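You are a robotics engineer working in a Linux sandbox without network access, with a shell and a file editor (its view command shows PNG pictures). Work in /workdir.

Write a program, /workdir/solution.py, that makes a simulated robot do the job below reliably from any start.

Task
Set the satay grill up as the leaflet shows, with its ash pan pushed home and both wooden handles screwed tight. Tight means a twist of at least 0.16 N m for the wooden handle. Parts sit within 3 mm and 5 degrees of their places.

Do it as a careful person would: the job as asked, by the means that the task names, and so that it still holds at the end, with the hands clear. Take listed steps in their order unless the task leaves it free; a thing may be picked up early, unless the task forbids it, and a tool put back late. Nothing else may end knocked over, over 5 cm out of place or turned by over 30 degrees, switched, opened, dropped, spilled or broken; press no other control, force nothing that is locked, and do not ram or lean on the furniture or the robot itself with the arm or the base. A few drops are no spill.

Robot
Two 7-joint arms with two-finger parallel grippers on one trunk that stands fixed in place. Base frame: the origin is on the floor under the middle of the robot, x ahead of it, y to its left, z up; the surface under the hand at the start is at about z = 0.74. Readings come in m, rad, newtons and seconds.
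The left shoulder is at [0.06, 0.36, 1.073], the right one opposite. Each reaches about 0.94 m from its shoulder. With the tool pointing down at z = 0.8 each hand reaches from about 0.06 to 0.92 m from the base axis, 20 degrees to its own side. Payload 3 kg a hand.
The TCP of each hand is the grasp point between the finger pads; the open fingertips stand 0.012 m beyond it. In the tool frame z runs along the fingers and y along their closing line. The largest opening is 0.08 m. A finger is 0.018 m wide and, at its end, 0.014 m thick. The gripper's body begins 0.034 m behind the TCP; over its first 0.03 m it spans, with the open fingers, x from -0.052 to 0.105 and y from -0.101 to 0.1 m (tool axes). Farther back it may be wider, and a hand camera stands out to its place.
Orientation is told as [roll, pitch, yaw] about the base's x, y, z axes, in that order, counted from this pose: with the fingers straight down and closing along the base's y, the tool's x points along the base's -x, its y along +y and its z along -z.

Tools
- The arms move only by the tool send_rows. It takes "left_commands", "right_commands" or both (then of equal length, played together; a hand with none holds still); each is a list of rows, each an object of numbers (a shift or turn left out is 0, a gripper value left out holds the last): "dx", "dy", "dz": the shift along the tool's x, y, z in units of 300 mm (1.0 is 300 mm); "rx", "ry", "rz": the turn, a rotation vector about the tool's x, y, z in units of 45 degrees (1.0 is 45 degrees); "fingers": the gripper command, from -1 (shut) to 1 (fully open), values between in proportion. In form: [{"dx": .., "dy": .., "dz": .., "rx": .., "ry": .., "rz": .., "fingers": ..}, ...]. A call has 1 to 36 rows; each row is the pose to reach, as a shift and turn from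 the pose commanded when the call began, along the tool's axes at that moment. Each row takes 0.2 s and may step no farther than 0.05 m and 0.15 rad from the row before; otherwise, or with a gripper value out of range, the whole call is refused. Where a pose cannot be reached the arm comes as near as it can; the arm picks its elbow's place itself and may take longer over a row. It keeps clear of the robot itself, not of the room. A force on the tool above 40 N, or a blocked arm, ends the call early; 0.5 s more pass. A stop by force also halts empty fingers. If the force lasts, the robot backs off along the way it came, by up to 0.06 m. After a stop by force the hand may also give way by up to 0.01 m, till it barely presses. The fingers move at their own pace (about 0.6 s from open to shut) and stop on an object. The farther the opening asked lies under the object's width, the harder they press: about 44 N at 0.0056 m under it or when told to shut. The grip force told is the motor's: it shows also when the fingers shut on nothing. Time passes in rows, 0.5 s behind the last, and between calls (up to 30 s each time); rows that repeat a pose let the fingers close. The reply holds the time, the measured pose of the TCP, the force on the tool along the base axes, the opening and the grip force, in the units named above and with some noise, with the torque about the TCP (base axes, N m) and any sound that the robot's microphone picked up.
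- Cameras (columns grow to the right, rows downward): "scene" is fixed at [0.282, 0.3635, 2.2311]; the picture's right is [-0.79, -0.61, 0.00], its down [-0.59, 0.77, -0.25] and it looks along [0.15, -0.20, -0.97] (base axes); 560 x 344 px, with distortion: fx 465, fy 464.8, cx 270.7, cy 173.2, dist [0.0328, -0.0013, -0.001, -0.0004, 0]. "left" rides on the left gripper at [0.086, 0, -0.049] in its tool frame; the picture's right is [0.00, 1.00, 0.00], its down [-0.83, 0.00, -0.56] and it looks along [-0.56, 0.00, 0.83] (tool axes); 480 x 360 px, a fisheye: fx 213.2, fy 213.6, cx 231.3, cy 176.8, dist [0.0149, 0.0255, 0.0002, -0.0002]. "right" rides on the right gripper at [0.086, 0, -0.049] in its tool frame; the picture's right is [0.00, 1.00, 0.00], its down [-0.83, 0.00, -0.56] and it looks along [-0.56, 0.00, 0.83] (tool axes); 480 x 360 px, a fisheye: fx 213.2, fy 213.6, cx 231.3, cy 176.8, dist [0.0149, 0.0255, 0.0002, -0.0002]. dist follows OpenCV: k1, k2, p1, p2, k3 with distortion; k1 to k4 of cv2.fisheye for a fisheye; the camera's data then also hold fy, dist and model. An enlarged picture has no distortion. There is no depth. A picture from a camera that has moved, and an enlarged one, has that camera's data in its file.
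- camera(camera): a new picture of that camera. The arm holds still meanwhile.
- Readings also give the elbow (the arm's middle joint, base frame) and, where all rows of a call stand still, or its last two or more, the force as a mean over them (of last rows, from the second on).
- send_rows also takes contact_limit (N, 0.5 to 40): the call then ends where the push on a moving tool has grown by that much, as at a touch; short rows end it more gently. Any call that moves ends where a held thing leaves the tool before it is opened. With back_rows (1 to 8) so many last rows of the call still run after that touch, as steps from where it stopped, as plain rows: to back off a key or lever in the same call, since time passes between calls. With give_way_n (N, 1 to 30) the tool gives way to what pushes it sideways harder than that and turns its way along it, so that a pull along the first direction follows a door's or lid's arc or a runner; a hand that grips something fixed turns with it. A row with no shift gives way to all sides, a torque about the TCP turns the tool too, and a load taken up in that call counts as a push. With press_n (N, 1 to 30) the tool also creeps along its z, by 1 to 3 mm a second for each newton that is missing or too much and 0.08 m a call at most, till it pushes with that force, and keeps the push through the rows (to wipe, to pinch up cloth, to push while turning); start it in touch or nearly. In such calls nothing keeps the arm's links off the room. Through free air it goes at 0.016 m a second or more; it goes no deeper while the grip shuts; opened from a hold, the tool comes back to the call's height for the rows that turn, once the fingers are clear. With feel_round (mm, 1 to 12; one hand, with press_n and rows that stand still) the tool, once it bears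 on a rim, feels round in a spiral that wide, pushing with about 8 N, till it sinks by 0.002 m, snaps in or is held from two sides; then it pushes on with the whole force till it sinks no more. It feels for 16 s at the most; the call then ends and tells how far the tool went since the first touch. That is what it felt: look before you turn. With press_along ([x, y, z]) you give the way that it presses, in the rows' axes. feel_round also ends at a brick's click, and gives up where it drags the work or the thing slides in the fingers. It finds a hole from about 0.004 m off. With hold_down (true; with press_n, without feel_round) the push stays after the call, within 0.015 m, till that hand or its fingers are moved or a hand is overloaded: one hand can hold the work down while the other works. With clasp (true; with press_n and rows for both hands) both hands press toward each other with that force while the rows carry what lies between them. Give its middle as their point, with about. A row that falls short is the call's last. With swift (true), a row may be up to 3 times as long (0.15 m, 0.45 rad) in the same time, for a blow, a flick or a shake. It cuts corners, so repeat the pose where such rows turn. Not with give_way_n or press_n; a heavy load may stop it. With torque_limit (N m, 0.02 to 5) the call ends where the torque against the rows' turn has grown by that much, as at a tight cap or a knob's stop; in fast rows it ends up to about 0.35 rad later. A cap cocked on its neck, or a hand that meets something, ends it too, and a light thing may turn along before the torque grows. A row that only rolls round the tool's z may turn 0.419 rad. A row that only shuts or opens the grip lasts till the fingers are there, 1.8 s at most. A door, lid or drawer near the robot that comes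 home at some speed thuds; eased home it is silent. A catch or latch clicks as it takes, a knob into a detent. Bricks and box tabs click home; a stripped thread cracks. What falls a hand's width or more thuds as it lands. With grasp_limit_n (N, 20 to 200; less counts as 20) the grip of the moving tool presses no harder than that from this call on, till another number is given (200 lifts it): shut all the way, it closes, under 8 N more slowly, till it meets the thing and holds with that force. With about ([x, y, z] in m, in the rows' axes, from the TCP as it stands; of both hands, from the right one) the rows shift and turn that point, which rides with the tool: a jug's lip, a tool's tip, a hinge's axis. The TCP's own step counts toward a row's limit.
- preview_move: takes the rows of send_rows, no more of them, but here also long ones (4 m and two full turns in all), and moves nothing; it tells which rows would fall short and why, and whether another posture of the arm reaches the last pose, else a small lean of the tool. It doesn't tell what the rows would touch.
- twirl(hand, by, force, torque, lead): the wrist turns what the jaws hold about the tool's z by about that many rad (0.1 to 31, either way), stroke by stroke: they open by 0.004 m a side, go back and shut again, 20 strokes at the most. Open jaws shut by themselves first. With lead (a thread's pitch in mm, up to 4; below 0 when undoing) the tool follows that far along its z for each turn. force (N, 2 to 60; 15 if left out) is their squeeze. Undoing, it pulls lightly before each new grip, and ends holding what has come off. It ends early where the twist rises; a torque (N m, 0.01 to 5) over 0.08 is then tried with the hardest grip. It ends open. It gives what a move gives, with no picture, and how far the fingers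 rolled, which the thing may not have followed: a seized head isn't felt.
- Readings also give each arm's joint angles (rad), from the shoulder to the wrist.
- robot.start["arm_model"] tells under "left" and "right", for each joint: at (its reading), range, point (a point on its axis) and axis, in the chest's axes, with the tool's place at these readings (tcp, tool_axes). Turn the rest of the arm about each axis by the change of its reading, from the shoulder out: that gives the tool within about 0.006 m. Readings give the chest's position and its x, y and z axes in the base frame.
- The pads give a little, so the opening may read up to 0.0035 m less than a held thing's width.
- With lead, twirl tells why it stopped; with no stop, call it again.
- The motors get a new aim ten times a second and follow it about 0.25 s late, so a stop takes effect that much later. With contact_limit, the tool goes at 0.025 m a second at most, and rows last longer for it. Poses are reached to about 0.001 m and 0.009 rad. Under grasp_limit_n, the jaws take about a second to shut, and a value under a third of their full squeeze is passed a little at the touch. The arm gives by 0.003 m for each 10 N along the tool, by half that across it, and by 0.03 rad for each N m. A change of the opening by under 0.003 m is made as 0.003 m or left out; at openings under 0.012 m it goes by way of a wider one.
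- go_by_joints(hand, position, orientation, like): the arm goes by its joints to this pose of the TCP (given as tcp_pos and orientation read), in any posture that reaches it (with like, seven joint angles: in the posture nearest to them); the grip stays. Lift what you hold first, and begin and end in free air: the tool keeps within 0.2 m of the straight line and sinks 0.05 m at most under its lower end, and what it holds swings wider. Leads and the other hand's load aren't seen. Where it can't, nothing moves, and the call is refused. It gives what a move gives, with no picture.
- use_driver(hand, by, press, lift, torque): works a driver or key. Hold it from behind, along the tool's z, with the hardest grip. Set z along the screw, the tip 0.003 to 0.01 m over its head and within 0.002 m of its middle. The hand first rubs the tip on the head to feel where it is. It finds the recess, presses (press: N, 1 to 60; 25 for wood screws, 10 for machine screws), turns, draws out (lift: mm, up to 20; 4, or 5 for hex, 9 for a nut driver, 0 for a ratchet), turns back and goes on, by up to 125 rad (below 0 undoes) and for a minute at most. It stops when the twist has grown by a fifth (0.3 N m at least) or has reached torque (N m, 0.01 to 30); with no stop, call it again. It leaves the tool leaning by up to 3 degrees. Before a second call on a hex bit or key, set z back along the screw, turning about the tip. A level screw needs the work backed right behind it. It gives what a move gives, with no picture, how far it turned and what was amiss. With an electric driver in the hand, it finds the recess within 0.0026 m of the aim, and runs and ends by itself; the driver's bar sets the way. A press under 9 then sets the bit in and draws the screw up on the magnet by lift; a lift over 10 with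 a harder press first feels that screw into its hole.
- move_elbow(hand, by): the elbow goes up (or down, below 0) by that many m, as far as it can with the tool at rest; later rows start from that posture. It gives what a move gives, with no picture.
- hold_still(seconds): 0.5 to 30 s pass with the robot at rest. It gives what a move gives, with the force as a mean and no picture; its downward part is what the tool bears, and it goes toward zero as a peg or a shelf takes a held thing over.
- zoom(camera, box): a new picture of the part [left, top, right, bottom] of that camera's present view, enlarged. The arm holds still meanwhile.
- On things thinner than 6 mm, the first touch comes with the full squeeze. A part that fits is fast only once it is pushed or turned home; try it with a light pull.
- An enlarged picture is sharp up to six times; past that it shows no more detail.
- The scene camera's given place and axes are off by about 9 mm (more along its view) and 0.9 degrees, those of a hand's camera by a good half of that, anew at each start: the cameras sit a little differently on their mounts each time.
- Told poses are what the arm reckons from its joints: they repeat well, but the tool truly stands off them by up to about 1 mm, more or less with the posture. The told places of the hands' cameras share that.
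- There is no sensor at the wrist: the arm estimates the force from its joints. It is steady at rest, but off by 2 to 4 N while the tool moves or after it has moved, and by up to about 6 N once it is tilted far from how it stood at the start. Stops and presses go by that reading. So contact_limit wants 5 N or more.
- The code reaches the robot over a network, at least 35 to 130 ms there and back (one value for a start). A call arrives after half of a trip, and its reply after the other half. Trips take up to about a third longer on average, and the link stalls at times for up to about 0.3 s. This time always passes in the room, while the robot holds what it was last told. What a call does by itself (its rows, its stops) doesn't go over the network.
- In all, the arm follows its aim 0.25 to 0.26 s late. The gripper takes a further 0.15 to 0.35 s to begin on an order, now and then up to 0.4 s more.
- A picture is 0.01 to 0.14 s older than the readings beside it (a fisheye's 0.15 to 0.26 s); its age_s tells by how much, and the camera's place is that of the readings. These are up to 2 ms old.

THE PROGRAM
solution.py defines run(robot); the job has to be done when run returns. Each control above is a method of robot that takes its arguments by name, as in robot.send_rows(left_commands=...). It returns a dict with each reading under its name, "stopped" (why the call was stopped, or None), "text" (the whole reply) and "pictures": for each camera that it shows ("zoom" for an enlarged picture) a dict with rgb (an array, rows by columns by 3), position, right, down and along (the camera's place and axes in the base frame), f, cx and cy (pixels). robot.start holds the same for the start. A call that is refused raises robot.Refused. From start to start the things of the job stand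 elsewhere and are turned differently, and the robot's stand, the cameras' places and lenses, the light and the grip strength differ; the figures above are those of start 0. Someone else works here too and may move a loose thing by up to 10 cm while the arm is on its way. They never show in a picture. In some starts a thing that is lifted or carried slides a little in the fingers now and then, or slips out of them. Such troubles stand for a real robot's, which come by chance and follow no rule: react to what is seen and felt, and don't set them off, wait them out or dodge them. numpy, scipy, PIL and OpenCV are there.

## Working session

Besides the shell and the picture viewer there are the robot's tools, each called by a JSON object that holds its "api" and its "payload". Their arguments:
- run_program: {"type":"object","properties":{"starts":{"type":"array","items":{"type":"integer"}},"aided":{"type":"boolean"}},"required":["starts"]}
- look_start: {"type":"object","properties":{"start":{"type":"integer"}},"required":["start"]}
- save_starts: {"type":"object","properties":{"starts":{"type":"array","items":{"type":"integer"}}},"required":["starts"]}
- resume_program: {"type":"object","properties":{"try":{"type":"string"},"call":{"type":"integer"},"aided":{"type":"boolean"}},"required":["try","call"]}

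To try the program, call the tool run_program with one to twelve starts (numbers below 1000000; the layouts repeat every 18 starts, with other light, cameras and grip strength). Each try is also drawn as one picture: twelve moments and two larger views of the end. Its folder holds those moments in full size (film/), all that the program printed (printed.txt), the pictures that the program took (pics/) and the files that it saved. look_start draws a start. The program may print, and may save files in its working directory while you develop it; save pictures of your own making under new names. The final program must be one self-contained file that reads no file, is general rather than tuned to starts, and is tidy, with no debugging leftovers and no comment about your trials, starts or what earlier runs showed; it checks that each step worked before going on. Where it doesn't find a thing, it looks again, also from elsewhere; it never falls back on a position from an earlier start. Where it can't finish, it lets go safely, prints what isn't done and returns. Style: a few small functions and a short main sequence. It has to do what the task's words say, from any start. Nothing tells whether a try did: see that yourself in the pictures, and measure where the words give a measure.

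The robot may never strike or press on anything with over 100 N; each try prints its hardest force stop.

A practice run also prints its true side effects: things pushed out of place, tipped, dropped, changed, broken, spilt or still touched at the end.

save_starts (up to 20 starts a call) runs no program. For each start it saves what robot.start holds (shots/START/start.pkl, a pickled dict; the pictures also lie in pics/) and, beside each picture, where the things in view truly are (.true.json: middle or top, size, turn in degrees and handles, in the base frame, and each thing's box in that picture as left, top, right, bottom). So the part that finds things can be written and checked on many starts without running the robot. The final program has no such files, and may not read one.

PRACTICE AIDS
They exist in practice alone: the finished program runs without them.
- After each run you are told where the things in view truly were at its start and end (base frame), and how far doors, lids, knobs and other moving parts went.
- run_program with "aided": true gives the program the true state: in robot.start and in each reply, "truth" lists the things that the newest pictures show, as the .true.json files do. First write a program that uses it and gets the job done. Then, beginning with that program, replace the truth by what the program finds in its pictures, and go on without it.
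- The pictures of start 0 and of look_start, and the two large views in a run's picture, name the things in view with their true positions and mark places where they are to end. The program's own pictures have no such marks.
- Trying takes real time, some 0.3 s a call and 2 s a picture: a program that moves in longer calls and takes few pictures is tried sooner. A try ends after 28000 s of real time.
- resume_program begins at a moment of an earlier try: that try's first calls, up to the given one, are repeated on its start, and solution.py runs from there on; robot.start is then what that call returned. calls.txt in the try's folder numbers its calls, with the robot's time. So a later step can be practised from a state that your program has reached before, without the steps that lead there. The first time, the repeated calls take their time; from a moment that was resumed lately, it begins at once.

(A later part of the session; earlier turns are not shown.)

View /workdir/pics/lay.png

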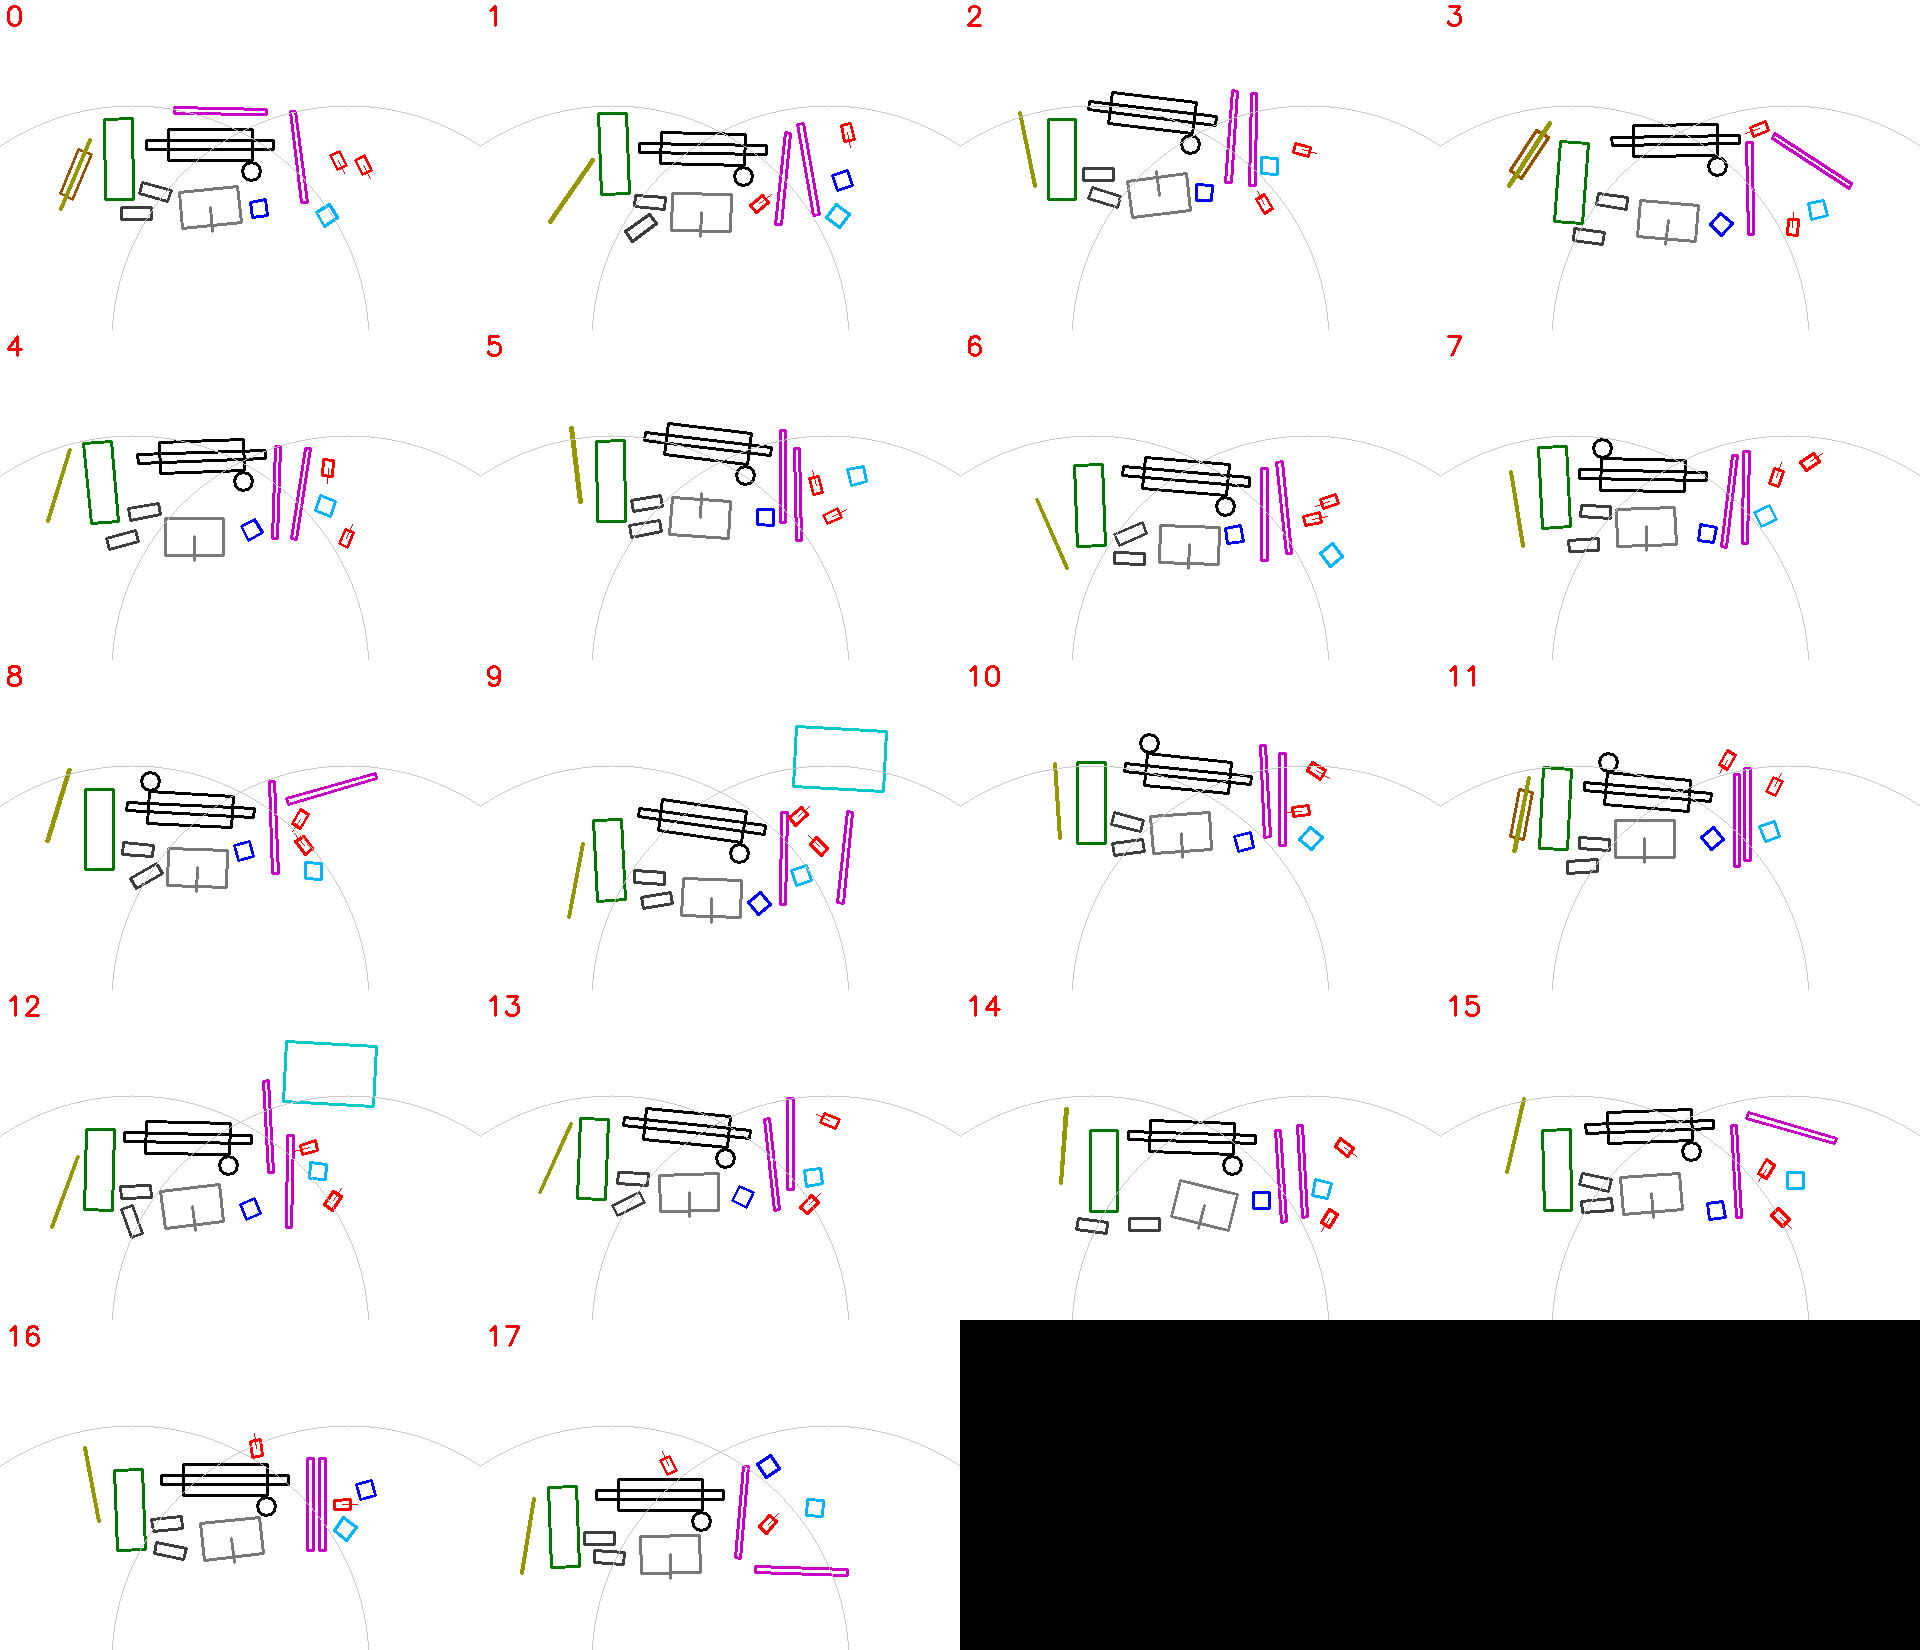

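```bash
cd /workdir && python3 - <<'E'
import pickle
s=pickle.load(open('shots/0/start.pkl','rb'))
print(s.keys())
import pprint
pprint.pprint(s['arm_model'],width=200,compact=True)
print(s['text'])
print({k:(v if k!='rgb' else v.shape) for k,v in s['pictures']['left'].items()})
s=pickle.load(open('shots/5/start.pkl','rb'))
print(s['text'])
E
cat runs/011_start6/calls.txt | tail -15; cat body.py
```

```text
dict_keys(['stopped', 'text', 't', 'left_tcp_pos', 'left_orientation', 'left_contact_force', 'left_ft_torque', 'left_opening', 'left_grip_force', 'left_joint angles', 'left_elbow', 'right_tcp_pos', 'right_orientation', 'right_contact_force', 'right_ft_torque', 'right_opening', 'right_grip_force', 'right_joint angles', 'right_elbow', 'chest position', 'chest axes', 'pictures', 'arm_model'])
{'left': {'at': [0.08622, -0.12811, 0.05585, 2.12337, 0.00768, 1.14616, 0.13945],
          'axis': [[0.0, 0.0, -1.0], [0.0861, 0.9963, 0.0], [0.1273, -0.011, -0.9918], [0.1411, 0.99, 0.0071], [-0.9025, 0.1256, 0.412], [0.1379, 0.9904, 0.0001], [-0.0001, -0.0001, 1.0]],
          'point': [[0.06, 0.36, 0.0], [0.06, 0.36, 0.0], [0.0198, 0.3635, 0.3134], [0.1008, 0.3519, 0.3239], [0.4809, 0.2983, 0.2409], [0.4809, 0.2983, 0.2409], [0.5681, 0.2862, 0.1339]],
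          'range': [[-2.86234, 2.86234], [-1.72788, 1.72788], [-2.86234, 2.86234], [0.10472, 3.03687], [-2.86234, 2.86234], [-0.57596, 3.12414], [-3.64774, 2.07694]],
          'slides': [False, False, False, False, False, False, False],
          'tcp': [0.5681, 0.2862, 0.0339],
          'tool_axes': [[-1.0, -0.0011, -0.0001], [-0.0011, 1.0, 0.0001], [0.0001, 0.0001, -1.0]]},
 'right': {'at': [0.22951, 0.06056, 0.0857, 2.0162, -0.00576, 1.06448, 0.318],
           'axis': [[0.0, 0.0, 1.0], [-0.2276, 0.9738, 0.0], [0.0589, 0.0138, 0.9982], [-0.3099, 0.9508, 0.0052], [0.831, 0.2735, -0.4844], [-0.3125, 0.9499, 0.0001], [0.0005, 0.0003, -1.0]],
           'point': [[0.06, -0.36, 0.0], [0.06, -0.36, 0.0], [0.0786, -0.3556, 0.3154], [0.1569, -0.3301, 0.3104], [0.5141, -0.2131, 0.1966], [0.5141, -0.2131, 0.1966], [0.5978, -0.1855, 0.0896]],
           'range': [[-2.86234, 2.86234], [-1.72788, 1.72788], [-2.86234, 2.86234], [0.10472, 3.03687], [-2.86234, 2.86234], [-0.57596, 3.12414], [-3.64774, 2.07694]],
           'slides': [False, False, False, False, False, False, False],
           'tcp': [0.5978, -0.1855, -0.0104],
           'tool_axes': [[-1.0, 0.0001, -0.0005], [0.0001, 1.0, 0.0003], [0.0005, 0.0003, -1.0]]}}
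t: 0.0
left_tcp_pos: [0.568, 0.2862, 1.1068]
left_orientation: [0.0, 0.0, 0.002]
left_contact_force: [0.0, 0.0, 0.0]
left_ft_torque: [0.0, 0.0, 0.0]
left_opening: 0.08
left_grip_force: 0.0
left_joint angles: [0.086, -0.127, 0.056, 2.124, 0.007, 1.147, 0.14]
left_elbow: [0.1009, 0.3521, 1.3969]
right_tcp_pos: [0.5978, -0.1854, 1.0626]
right_orientation: [0.0, 0.0, 0.0]
right_contact_force: [0.0, 0.0, 0.0]
right_ft_torque: [0.0, 0.0, 0.0]
right_opening: 0.08
right_grip_force: 0.1
right_joint angles: [0.23, 0.061, 0.086, 2.016, -0.005, 1.065, 0.318]
right_elbow: [0.1569, -0.3299, 1.3831]
chest position: [-0.0001, -0.0001, 1.0729]
chest axes: [[1.0, 0.0004, 0.0], [-0.0004, 1.0, 0.0], [0.0, 0.0, 1.0]]
{'position': array([0.482 , 0.2864, 1.156 ]), 'right': array([-4.e-04,  1.e+00,  9.e-04]), 'down': array([ 8.271e-01, -2.000e-04,  5.621e-01]), 'along': array([ 0.5621,  0.001 , -0.8271]), 'f': 213.2, 'cx': 231.3, 'cy': 176.8, 'fy': 213.6, 'dist': array([ 0.0149,  0.0255,  0.0002, -0.0002]), 'model': 'fisheye', 'age_s': 0.181, 'rgb': (360, 480, 3)}
t: 0.0
left_tcp_pos: [0.629, 0.1763, 1.073]
left_orientation: [0.0, 0.0, 0.002]
left_contact_force: [0.0, 0.0, 0.0]
left_ft_torque: [0.0, 0.0, 0.0]
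left_opening: 0.0801
left_grip_force: 0.1
left_joint angles: [0.206, 0.15, 0.113, 1.873, -0.019, 1.121, 0.326]
left_elbow: [0.184, 0.325, 1.3731]
right_tcp_pos: [0.5022, -0.2373, 1.0468]
right_orientation: [0.0, -0.002, 0.002]
right_contact_force: [0.0, 0.0, 0.0]
right_ft_torque: [0.0, 0.0, 0.0]
right_opening: 0.0801
right_grip_force: 0.0
right_joint angles: [0.141, -0.239, 0.126, 2.4, 0.035, 0.977, 0.243]
right_elbow: [0.0632, -0.349, 1.399]
chest position: [-0.0001, -0.0, 1.073]
chest axes: [[1.0, 0.0004, 0.0], [-0.0004, 1.0, 0.0], [0.0, 0.0, 1.0]]
114 258.8 s camera
115 258.9 s zoom
116 262.5 s send_rows
117 262.6 s camera
118 262.7 s zoom
119 266.1 s send_rows
120 267.6 s hold_still
121 267.7 s camera
122 267.8 s zoom
123 270.7 s send_rows
124 272.3 s hold_still
125 272.4 s camera
126 272.5 s zoom
127 274.1 s send_rows
128 275.1 s send_rows
def run(robot):
    L,R=Arm(robot,'left'),Arm(robot,'right'); ims=[]
    import builtins; pr=builtins.print
    R.grip(0)
    C=R.cmd
    def go(a):
        R.r=robot.send_rows(right_commands=[row(R.cmd,C@turn(z=a))]*3); R.cmd=C@turn(z=a)
        t=R.get('ft_torque')[2]; R.r=robot.hold_still(seconds=1)
        pr(round(a,2),round(rotvec(inv(C)@R.pose)[2],3),t,R.get('ft_torque')[2],extra(R.r)[1:],end=' | ')
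    for a in [0,-0.01,-0.02,-0.04,-0.08,-0.15,-0.25,-0.15,-0.05,0,0.03,0.06,0.1,0.15,0.2,0.25,0.3,0.4,0.5,0.6,0.7,0.8]: go(a)
    L.snap(); brief(L.truth,'wooden handle'); brief(L.truth,'satay grill')
    R.grip(0.06); R.move(shift(z=0.1)@R.cmd)
    R.look([0.55,-0.25,0.9],[0.62,0.03,0.79])
    tr=L.truth; G=flat(0.684,0.046,0.74,np.radians(-93.7))@shift(0,0.0295,0)
    Pn=flat(0.484,0.035,0.74,np.radians(-92))@shift(0,-0.0615+0.025,0)   # origin: front face of plate, on the table
    g=shift(0,-0.0135,0.0165)@turn(z=np.pi/2)@DOWN@turn(y=np.radians(-20))
    P=Pn@g; print(np.round(P,3))
    L.move(shift(z=0.15)@L.cmd,shift(z=0.2)@P,fingers=0.3); L.move(P,step=0.02); L.grip(0)
    L.move(shift(z=0.0345)@P,step=0.005); L.wait(2); ims.append(R.zoom(Pn[:3,3]+[0.03,0,0.04],0.09)); brief(R.truth,'ash pan')
    home=G@shift(0,-0.0545,0.0335)
    at=lambda d,z=0.001: home@shift(0,-d,z)@g
    L.move(at(0.105),step=0.01); ims.append(R.zoom((home@[0.06,0,0.01,1])[:3],0.06)); ims.append(L.zoom((home@[0,-0.03,0.01,1])[:3],0.12))
    L.move(at(0.03),step=0.005,contact_limit=8); ims.append(R.zoom((home@[0,-0.03,0.03,1])[:3],0.08)); brief(R.truth,'ash pan')
    L.move(at(-0.004),step=0.002,contact_limit=8); L.wait(); ims.append(R.zoom((home@[0,-0.03,0.03,1])[:3],0.08)); brief(R.truth,'ash pan'); brief(R.truth,'satay grill'); print(extra(L.r),(inv(home)@L.pose@inv(g))[:3,3])
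    L.move(at(-0.008),step=0.001,contact_limit=12); print(extra(L.r)); L.wait(); ims.append(R.zoom((home@[0.08,0,0.01,1])[:3],0.03)); brief(R.truth,'ash pan'); brief(R.truth,'satay grill'); print((inv(home)@L.pose@inv(g))[:3,3])
    L.grip(0.05); L.move(L.cmd@shift(z=-0.08))
    sheet(ims,'s0.png')
```

```bash
cd /workdir && tail -c 3500 runs/011_start6/printed.txt; ls runs/011_start6 runs/011_start6/film; ls runs/003_start0 runs/003_start0/pics | head -40
```

```text
right grip 0 0.0315 29.4 
0 -0.003 0.07 0.14 [] | -0.01 -0.008 -0.13 -0.06 [] | -0.02 -0.021 -0.23 -0.14 [] | -0.04 -0.04 -0.21 -0.13 [] | -0.08 -0.075 -0.25 -0.15 [] | -0.15 -0.144 -0.21 -0.27 [] | -0.25 -0.247 -0.13 -0.06 [] | -0.15 -0.162 0.19 0.16 [] | -0.05 -0.064 0.27 0.19 [] | 0 -0.014 0.39 0.34 [] | 0.03 0.004 0.78 0.74 [] | 0.06 0.039 0.77 0.71 [] | 0.1 0.077 0.67 0.55 [] | 0.15 0.13 0.67 0.54 [] | 0.2 0.182 0.59 0.48 [] | 0.25 0.233 0.41 0.39 [] | 0.3 0.283 0.41 0.36 [] | 0.4 0.376 0.75 0.61 [] | 0.5 0.479 0.63 0.59 [] | 0.6 0.584 0.4 0.3 [] | 0.7 0.686 0.45 0.34 [] | 0.8 0.779 0.67 0.49 [] |    TRUE [([0.7, -0.153, 0.847], -118.0, 0), ([0.629, -0.431, 0.756], 109.0, 90)]
   TRUE [([0.684, 0.046, 0.798], -94.0, 0)]
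right grip 0.06 0.0597 0.0 
right -> [ 0.6996 -0.1519  0.9575] err [-0.3  1.   0.2] [ 0.001 -0.002 -0.003] F [1.6, -1.2, 3.0] o 0.0597 
right -> [ 0.6215 -0.1585  0.9304] err [47.6 -4.1 21.3] [-0.017  0.193  0.208] F [3.5, 0.0, 0.8] o 0.0597 stopped in row 8 (right hand): the force on the tool passed its limit at 53 N (the readings are from after the stop) (hand on the other arm); the commanded pose is now the measured one
[[-0.939  0.035  0.342  0.434]
 [ 0.033  0.999 -0.012  0.037]
 [-0.342  0.    -0.94   0.756]
 [ 0.     0.     0.     1.   ]]
left -> [ 0.5192 -0.1226  1.0134] err [  85.2 -159.3   56.9] [ 0.118 -0.418  0.241] F [-4.2, 3.5, -2.4] o 0.0521 
left -> [0.4438 0.0202 0.7781] err [  9.8 -16.5  21.6] [ 0.011 -0.037 -0.002] F [2.8, 0.9, 5.9] o 0.0517 stopped in row 16 (left hand): the force on the tool passed its limit at 53 N (the readings are from after the stop); the commanded pose is now the measured one
left grip 0 0.0 22.9 
left -> [0.4344 0.0365 0.7897] err [ 0.4 -0.2 -1.3] [ 0.006  0.    -0.002] F [1.8, 0.8, 0.5] o 0.0 
  FT [1.8, 0.8, 0.6] [-0.11, 0.31, -0.08] 0.0
   TRUE [([0.48, 0.015, 0.752], -91.0, 0)]
left -> [0.5414 0.0551 0.7891] err [ 0.6 -0.2 -1.9] [ 0.009  0.005 -0.005] F [1.1, 1.5, 0.4] o 0.0 
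left -> [0.6161 0.0506 0.7884] err [ 0.5  0.2 -2.6] [ 0.009  0.005 -0.007] F [1.5, 0.5, 1.3] o 0.0 
   TRUE [([0.48, 0.015, 0.752], -91.0, 0)]
left -> [0.6391 0.0489 0.7897] err [-10.5   0.7  -1.3] [ 0.01   0.002 -0.006] F [1.1, 1.7, 3.2] o 0.0 stopped in row 14 (left hand): the force on the tool changed by as much as was asked; the commanded pose now lies on the row's line, as far along as the tool got
  FT [1.6, 1.6, 3.5] [-0.23, 0.32, -0.08] 0.0
   TRUE [([0.48, 0.015, 0.752], -91.0, 0)]
   TRUE [([0.684, 0.045, 0.798], -94.0, 0)]
['t: 267.6', 'stops so far: 2, the hardest at 53 N'] [ 0.00026268 -0.0066202  -0.00032649]
left -> [0.647  0.0485 0.792 ] err [-6.6  0.5  1. ] [ 0.002 -0.014 -0.003] F [-4.0, 0.3, 5.0] o 0.0 stopped in row 11 (left hand): the force on the tool changed by as much as was asked; the commanded pose now lies on the row's line, as far along as the tool got
['t: 270.7', 'stops so far: 2, the hardest at 53 N', "stopped in row 11 (left hand): the force on the tool changed by as much as was asked; the commanded pose now lies on the row's line, as far along as the tool got"]
  FT [-3.6, 0.6, 5.2] [-0.08, -0.11, 0.0] 0.0
   TRUE [([0.48, 0.015, 0.752], -91.0, 0)]
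   TRUE [([0.684, 0.045, 0.798], -94.0, 0)]
[-0.00010217  0.00171163  0.00216237]
left grip 0.05 0.0498 0.1 
left -> [0.6202 0.0512 0.8643] err [ 1.5  0.7 -2.5] [-0.002  0.016  0.002] F [2.2, 1.2, 0.7] o 0.0498 
runs/011_start6:
calls.txt
film
film.png
pics
printed.txt
s0.png
solution.py

runs/011_start6/film:
00_48s.png
01_53s.png
02_86s.png
03_138s.png
04_164s.png
05_187s.png
06_198s.png
07_220s.png
08_233s.png
09_246s.png
10_272s.png
11_275s.png
runs/003_start0:
calls.txt
film
film.png
pics
printed.txt
solution.py

runs/003_start0/pics:
000_left.json
000_left.png
000_right.json
000_right.png
000_scene.json
000_scene.png
002_left.json
002_left.png
003_zoom.json
003_zoom.png
004_zoom.json
004_zoom.png
```

```bash
cd /workdir && cat dev/m2.py; python3 - <<'E'
import pickle
S=pickle.load(open('/workdir/runs/008_start6/hand.pkl','rb'))
print(type(S),len(S))
for s in S:
    print(type(s), [ (k if not isinstance(k,dict) else list(k.keys())) if not hasattr(k,'shape') else k.shape for k in s])
E
sed -n '/^def run/,$p' runs/007_start8/solution.py; ls runs/008_start6
```

```text
import sys; sys.path.insert(0,'/workdir')
from lib1 import *
H=pickle.load(open('/workdir/runs/008_start6/hand.pkl','rb'))
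def on(k,u,v,ax,val,key='other'):
    p=H[k]; q=(np.array([479-u%480,479-v%480.])-[p['cx'],p['cy']])/p['f']; d=p['right']*q[0]+p['down']*q[1]+p['along']
    I=inv(p[key]); o=(I@np.r_[p['position'],1])[:3]; d=I[:3,:3]@d
    return np.round((o+d*(val-o[ax])/d[ax])*1000,1).tolist()
print('side', [on(0,u,v,1,0) for u,v in [(182,260),(287,260),(328,347),(347,318),(369,334),(352,361),(270,305),(212,59),(185,180),(315,240)]])
print('body',[on(1,u,v,1,0.095) for u,v in [(145,600),(298,600),(220,677)]])
print('block',[on(1,u,v,1,0.016) for u,v in [(42,504),(118,628)]])
print('finger',[on(1,u,v,1,0.06) for u,v in [(179,700),(262,700),(184,800),(254,800),(220,849)]])
print('front',[on(2,u,v,0,0) for u,v in [(589,340),(836,340),(700,378),(700,285),(607,255),(660,232),(825,272),(770,255),(665,200)]])
print('finger',[on(5,u,v,0,-0.009) for u,v in [(1132,822),(1080,822),(1098,822),(1080,765),(1044,705),(1044,668),(1074,668),(1074,702),(1098,759),(1132,759),(1125,792),(1130,785),(1130,800),(1228,822),(1279,822),(1316,705)]])
print('own',[[on(k,u,v,0,0.009,'tool') for u,v in P] for k,P in [(8,[(1168,324),(1212,324),(1150,324),(1228,324),(1169,262),(1208,262),(1098,236),(1275,236)])]], on(8,1200,194,2,-0.034,'tool'))
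<class 'list'> 9
<class 'dict'> ['position', 'right', 'down', 'along', 'f', 'cx', 'cy', 'age_s', 'rgb', 'tool', 'hand', 'opening', 'other']
<class 'dict'> ['position', 'right', 'down', 'along', 'f', 'cx', 'cy', 'age_s', 'rgb', 'tool', 'hand', 'opening', 'other']
<class 'dict'> ['position', 'right', 'down', 'along', 'f', 'cx', 'cy', 'age_s', 'rgb', 'tool', 'hand', 'opening', 'other']
<class 'dict'> ['position', 'right', 'down', 'along', 'f', 'cx', 'cy', 'age_s', 'rgb', 'tool', 'hand', 'opening', 'other']
<class 'dict'> ['position', 'right', 'down', 'along', 'f', 'cx', 'cy', 'age_s', 'rgb', 'tool', 'hand', 'opening', 'other']
<class 'dict'> ['position', 'right', 'down', 'along', 'f', 'cx', 'cy', 'age_s', 'rgb', 'tool', 'hand', 'opening', 'other']
<class 'dict'> ['position', 'right', 'down', 'along', 'f', 'cx', 'cy', 'age_s', 'rgb', 'tool', 'hand', 'opening']
<class 'dict'> ['position', 'right', 'down', 'along', 'f', 'cx', 'cy', 'age_s', 'rgb', 'tool', 'hand', 'opening']
<class 'dict'> ['position', 'right', 'down', 'along', 'f', 'cx', 'cy', 'age_s', 'rgb', 'tool', 'hand', 'opening']
def run(robot):
    b=Bot(robot); ims=[]
    # accuracy of small corrections
    C=mk(*b.pose('right')); 
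    for d in [[0.05,0,-0.05],[0.001,0,0],[0.001,0,0],[-0.001,0,0],[0,0.0005,0],[0,0.0005,0],[0,-0.001,0],[0,0,0.001],[0,0,0],[0,0.03,0],[0,-0.03,0]]:
        M=C.copy(); M[:3,3]+=d
        mid=C.copy(); mid[:3,3]+=np.array(d)/2
        r=b.do('send_rows',right_commands=[row(C,mid),row(C,M)]); C=M
        p,R=b.pose('right'); print(d,np.round((p-C[:3,3])*1000,1),np.round(Rot.from_matrix(R@C[:3,:3].T).as_rotvec(),3),r['right_contact_force'])
    M=mk([0.85,0.1,0.85],ori(0,0,1.5))
    r=b.do('preview_move',right_commands=[row(C,M)]); print(r)
    M=mk([0.6,-0.1,0.85],ori(0,0,2.5))
    r=b.do('preview_move',right_commands=[row(C,M)]); print(r['text'])
    M=mk([0.6,-0.1,0.85],ori(0,0,-2.5))
    r=b.do('preview_move',right_commands=[row(C,M)]); print(r['text'])
    g=T(b,'satay grill') or [t for t in robot.start['truth'] if t['name']=='satay grill'][0]
    yaw=np.radians(g['yaw']); X=np.array([np.cos(yaw),np.sin(yaw),0]); Y=np.array([-X[1],X[0],0])
    c=np.array(g['centre'])+0.0295*Y; c[2]=0.74
    G=flat(*c,yaw); H={}
    for h,s in (('left',1),('right',-1)):
        P=c+s*0.1385*X-0.003*Y
        b.move(h,P+[0,0,0.2],ori(0,0,yaw-np.pi/2),fingers=-0.4)
        b.move(h,P+[0,0,0.1],ori(0,0,yaw-np.pi/2),step=0.02)
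    r=b.do('send_rows',left_commands=[{'fingers':-1}],right_commands=[{'fingers':-1}]); print(r['left_opening'],r['right_opening'],r['left_grip_force'],r['right_grip_force'])
    Cm={h:mk(*b.pose(h)) for h in ('left','right')}
    H={h:np.linalg.inv(G)@Cm[h] for h in Cm}
    cur=np.r_[c,yaw]
    def carry(to,n):
        nonlocal cur
        rows={h+'_commands':[row(Cm[h],flat(*(cur+(to-cur)*i/n))@H[h]) for i in range(1,n+1)] for h in H}
        r=b.do('send_rows',**rows); cur=to
        for h in H:
            Cm[h]=flat(*to)@H[h]; print(h,np.round((b.pose(h)[0]-Cm[h][:3,3])*1000,1),r[h+'_contact_force'],r[h+'_ft_torque'],r[h+'_opening'],r['stopped'],r[h+'_joint angles'])
        r=b.do('camera',camera='scene'); print([(t['centre'],t['yaw'],t['tilt']) for t in r['truth'] if t['name']=='satay grill'])
    s=cur.copy()
    carry(s+[0,0,0.07,0],14)
    carry(s+[-0.08,-0.08,0.07,0],12)
    carry(s+[-0.08,-0.08,0.07,-0.8],20)
    carry(s+[-0.08,-0.08,0.07,-1.57],20)
    carry(s+[-0.08,-0.08,0.07,-0.65],20)
    carry(s+[0,0.06,0.07,-0.65],16)
    carry(s+[0,0.06,0.0,-0.65],20)
    r=b.do('send_rows',left_commands=[{'fingers':-.4}],right_commands=[{'fingers':-.4}])
    for h in H: b.move(h,b.pose(h)[0]+[0,0,0.1])
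    b.do('camera',camera='scene')
calls.txt
film
film.png
hand.pkl
pics
printed.txt
s0.png
s1.png
solution.py
```

View /workdir/runs/008_start6/s0.png

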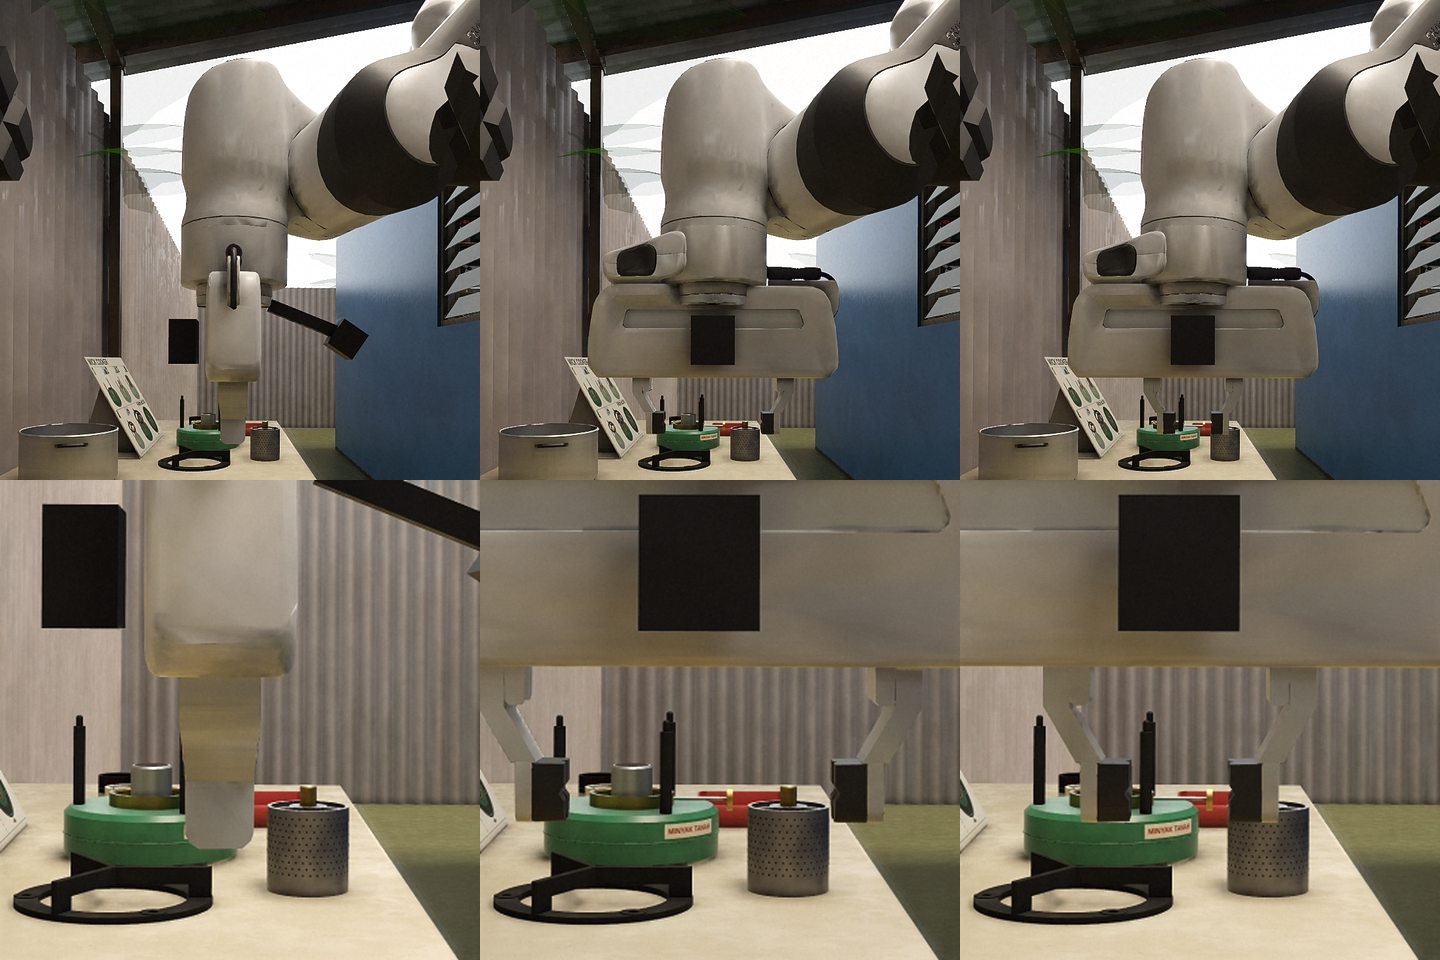

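```bash
cd /workdir && python3 dev/m2.py; tail -30 runs/007_start8/printed.txt | cut -c1-250
```

```text
side [[-45.2, 0.0, -130.8], [41.6, 0.0, -130.3], [75.0, 0.0, -58.3], [90.8, 0.0, -82.2], [108.9, 0.0, -68.9], [94.8, 0.0, -46.7], [27.4, 0.0, -93.2], [-19.6, 0.0, -296.9], [-42.4, 0.0, -197.0], [64.7, 0.0, -146.7]]
body [[-20.0, 95.0, -53.1], [15.5, 95.0, -52.9], [-2.7, 95.0, -35.2]]
block [[-54.7, 16.0, -81.5], [-32.9, 16.0, -45.6]]
finger [[-13.6, 60.0, -27.6], [7.7, 60.0, -27.5], [-12.5, 60.0, -1.9], [5.5, 60.0, -1.9], [-3.3, 60.0, 10.7]]
front [[0.0, -105.6, -65.2], [0.0, 98.4, -64.0], [0.0, -13.9, -33.3], [0.0, -13.5, -110.1], [0.0, -90.2, -135.4], [0.0, -46.3, -154.1], [0.0, 89.6, -120.1], [0.0, 44.4, -134.4], [0.0, -42.0, -180.5]]
finger [[-9.0, -17.6, 11.3], [-9.0, -32.8, 11.2], [-9.0, -27.5, 11.3], [-9.0, -32.7, -5.5], [-9.0, -43.2, -23.1], [-9.0, -43.1, -34.0], [-9.0, -34.3, -33.9], [-9.0, -34.4, -24.0], [-9.0, -27.4, -7.2], [-9.0, -17.4, -7.2], [-9.0, -19.6, 2.5], [-9.0, -18.1, 0.4], [-9.0, -18.1, 4.8], [-9.0, 10.6, 11.4], [-9.0, 25.5, 11.5], [-9.0, 36.6, -22.7]]
own [[[9.0, 12.6, 21.7], [9.0, -4.3, 21.7], [9.0, 19.5, 21.7], [9.0, -10.4, 21.7], [9.0, 9.6, -3.0], [9.0, -2.4, -3.0], [9.0, 28.8, -10.7], [9.0, -21.3, -10.7]]] [46.5, -0.6, -34.0]
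every row is in reach
right hand would fall short: row 1 (row 1: joint 7 at its end (1 is at the shoulder); short by 0.012 m and 0.122 rad; another posture of the arm reaches the last pose)
left move -> [0.711  0.3035 0.9409] err [ 0.2 -0.2  0.9] [ 0.003 -0.    -0.001] F [-2.0, 0.9, 1.0] stop None
left move -> [0.711  0.3032 0.8391] err [ 0.2 -0.5 -0.9] [ 0.002 -0.002 -0.001] F [-2.0, 0.4, 1.5] stop None
right move -> [0.6965 0.0266 0.9397] err [ 0.2 -0.5 -0.3] [-0.002 -0.002  0.004] F [-1.0, -0.1, 0.1] stop None
right move -> [0.696  0.0272 0.84  ] err [-0.3  0.1  0. ] [-0.002  0.004 -0.006] F [-0.5, 0.1, 0.2] stop None
0.003 0.003 21.8 22.1
left [ 0.   0.2 -0.8] [0.9, 2.8, -10.8] [0.06, -0.16, -0.01] 0.003 None [0.054, 0.499, 0.035, 1.803, -0.026, 0.838, 0.051]
right [-0.5  0.2 -1.1] [-1.7, -2.1, -9.7] [-0.09, -0.06, 0.13] 0.003 None [0.466, 0.792, 0.113, 1.306, -0.091, 1.051, 0.642]
[([0.729, 0.164, 0.868], 87.0, 0)]
left [-0.2  0.4 -0. ] [0.1, 3.7, -10.7] [0.12, -0.15, 0.06] 0.003 None [0.161, 0.326, 0.075, 2.08, -0.038, 0.733, 0.209]
right [-0.4  0.7 -0.1] [-1.8, -2.5, -8.4] [0.13, -0.11, 0.35] 0.003 None [0.394, 0.452, 0.119, 1.881, -0.07, 0.812, 0.6]
[([0.649, 0.084, 0.868], 87.0, 0)]
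left [ 0.2  0.5 -0. ] [1.1, 4.7, -10.0] [0.03, -0.25, -0.18] 0.003 None [0.105, 0.621, 0.197, 1.613, -0.145, 0.92, -0.499]
right [-0.4  1.3 -0.4] [-4.2, -1.4, -8.7] [-0.28, -0.48, 0.08] 0.003 None [0.611, 0.305, 0.047, 2.114, -0.023, 0.723, 1.527]
[([0.64, 0.064, 0.868], 41.0, 0)]
left [-0.1 -1.   0.4] [1.7, 2.8, -10.2] [-0.05, -0.15, -0.45] 0.003 None [0.042, 0.906, 0.531, 1.218, -0.454, 1.127, -1.035]
right [ 0.9  1.6 -0.4] [-3.5, -3.0, -8.3] [0.08, -0.35, -0.16] 0.003 None [1.613, 0.593, -0.866, 1.93, 0.588, 0.881, 2.073]
[([0.619, 0.056, 0.868], -4.0, 0)]
left [-0.2  0.6  0.2] [1.5, 0.7, -9.7] [0.43, -0.45, 0.1] 0.003 None [-0.086, 0.593, 0.391, 1.705, -0.278, 0.888, -0.283]
right [-0.4  0.9 -0.6] [-2.5, -0.9, -8.7] [0.02, 0.08, 0.14] 0.003 None [1.374, 0.436, -0.778, 2.084, 0.443, 0.787, 1.023]
[([0.643, 0.067, 0.868], 50.0, 0)]
left [ 0.2 -0.1 -0.9] [-0.1, 1.4, -9.4] [0.21, -0.58, -0.01] 0.003 None [-0.201, 0.773, 0.328, 1.382, -0.264, 1.019, -0.527]
right [ 0.2  0.3 -1.6] [-2.6, -2.7, -8.4] [0.21, 0.18, 0.27] 0.003 None [1.148, 0.841, -0.609, 1.375, 0.515, 1.08, 1.157]
[([0.723, 0.207, 0.867], 50.0, 0)]
left [0.8 0.3 0.5] [2.8, 2.8, -7.5] [0.22, -0.29, -0.04] 0.003 None [-0.204, 0.885, 0.326, 1.377, -0.312, 0.925, -0.504]
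right [0.6 0.8 0.6] [-3.6, -3.7, -6.1] [0.04, 0.08, 0.41] 0.003 None [1.134, 0.951, -0.585, 1.37, 0.578, 0.993, 1.129]
[([0.724, 0.207, 0.799], 50.0, 0)]
left move -> [0.7925 0.3283 0.939 ] err [-0.3  0.3  0. ] [ 0.    -0.     0.001] F [-0.4, 0.8, 0.6] stop None
right move -> [0.6139 0.1185 0.9404] err [ 0.1 -0.5  0.4] [0. 0. 0.] F [-0.4, 0.4, 0.0] stop None
```

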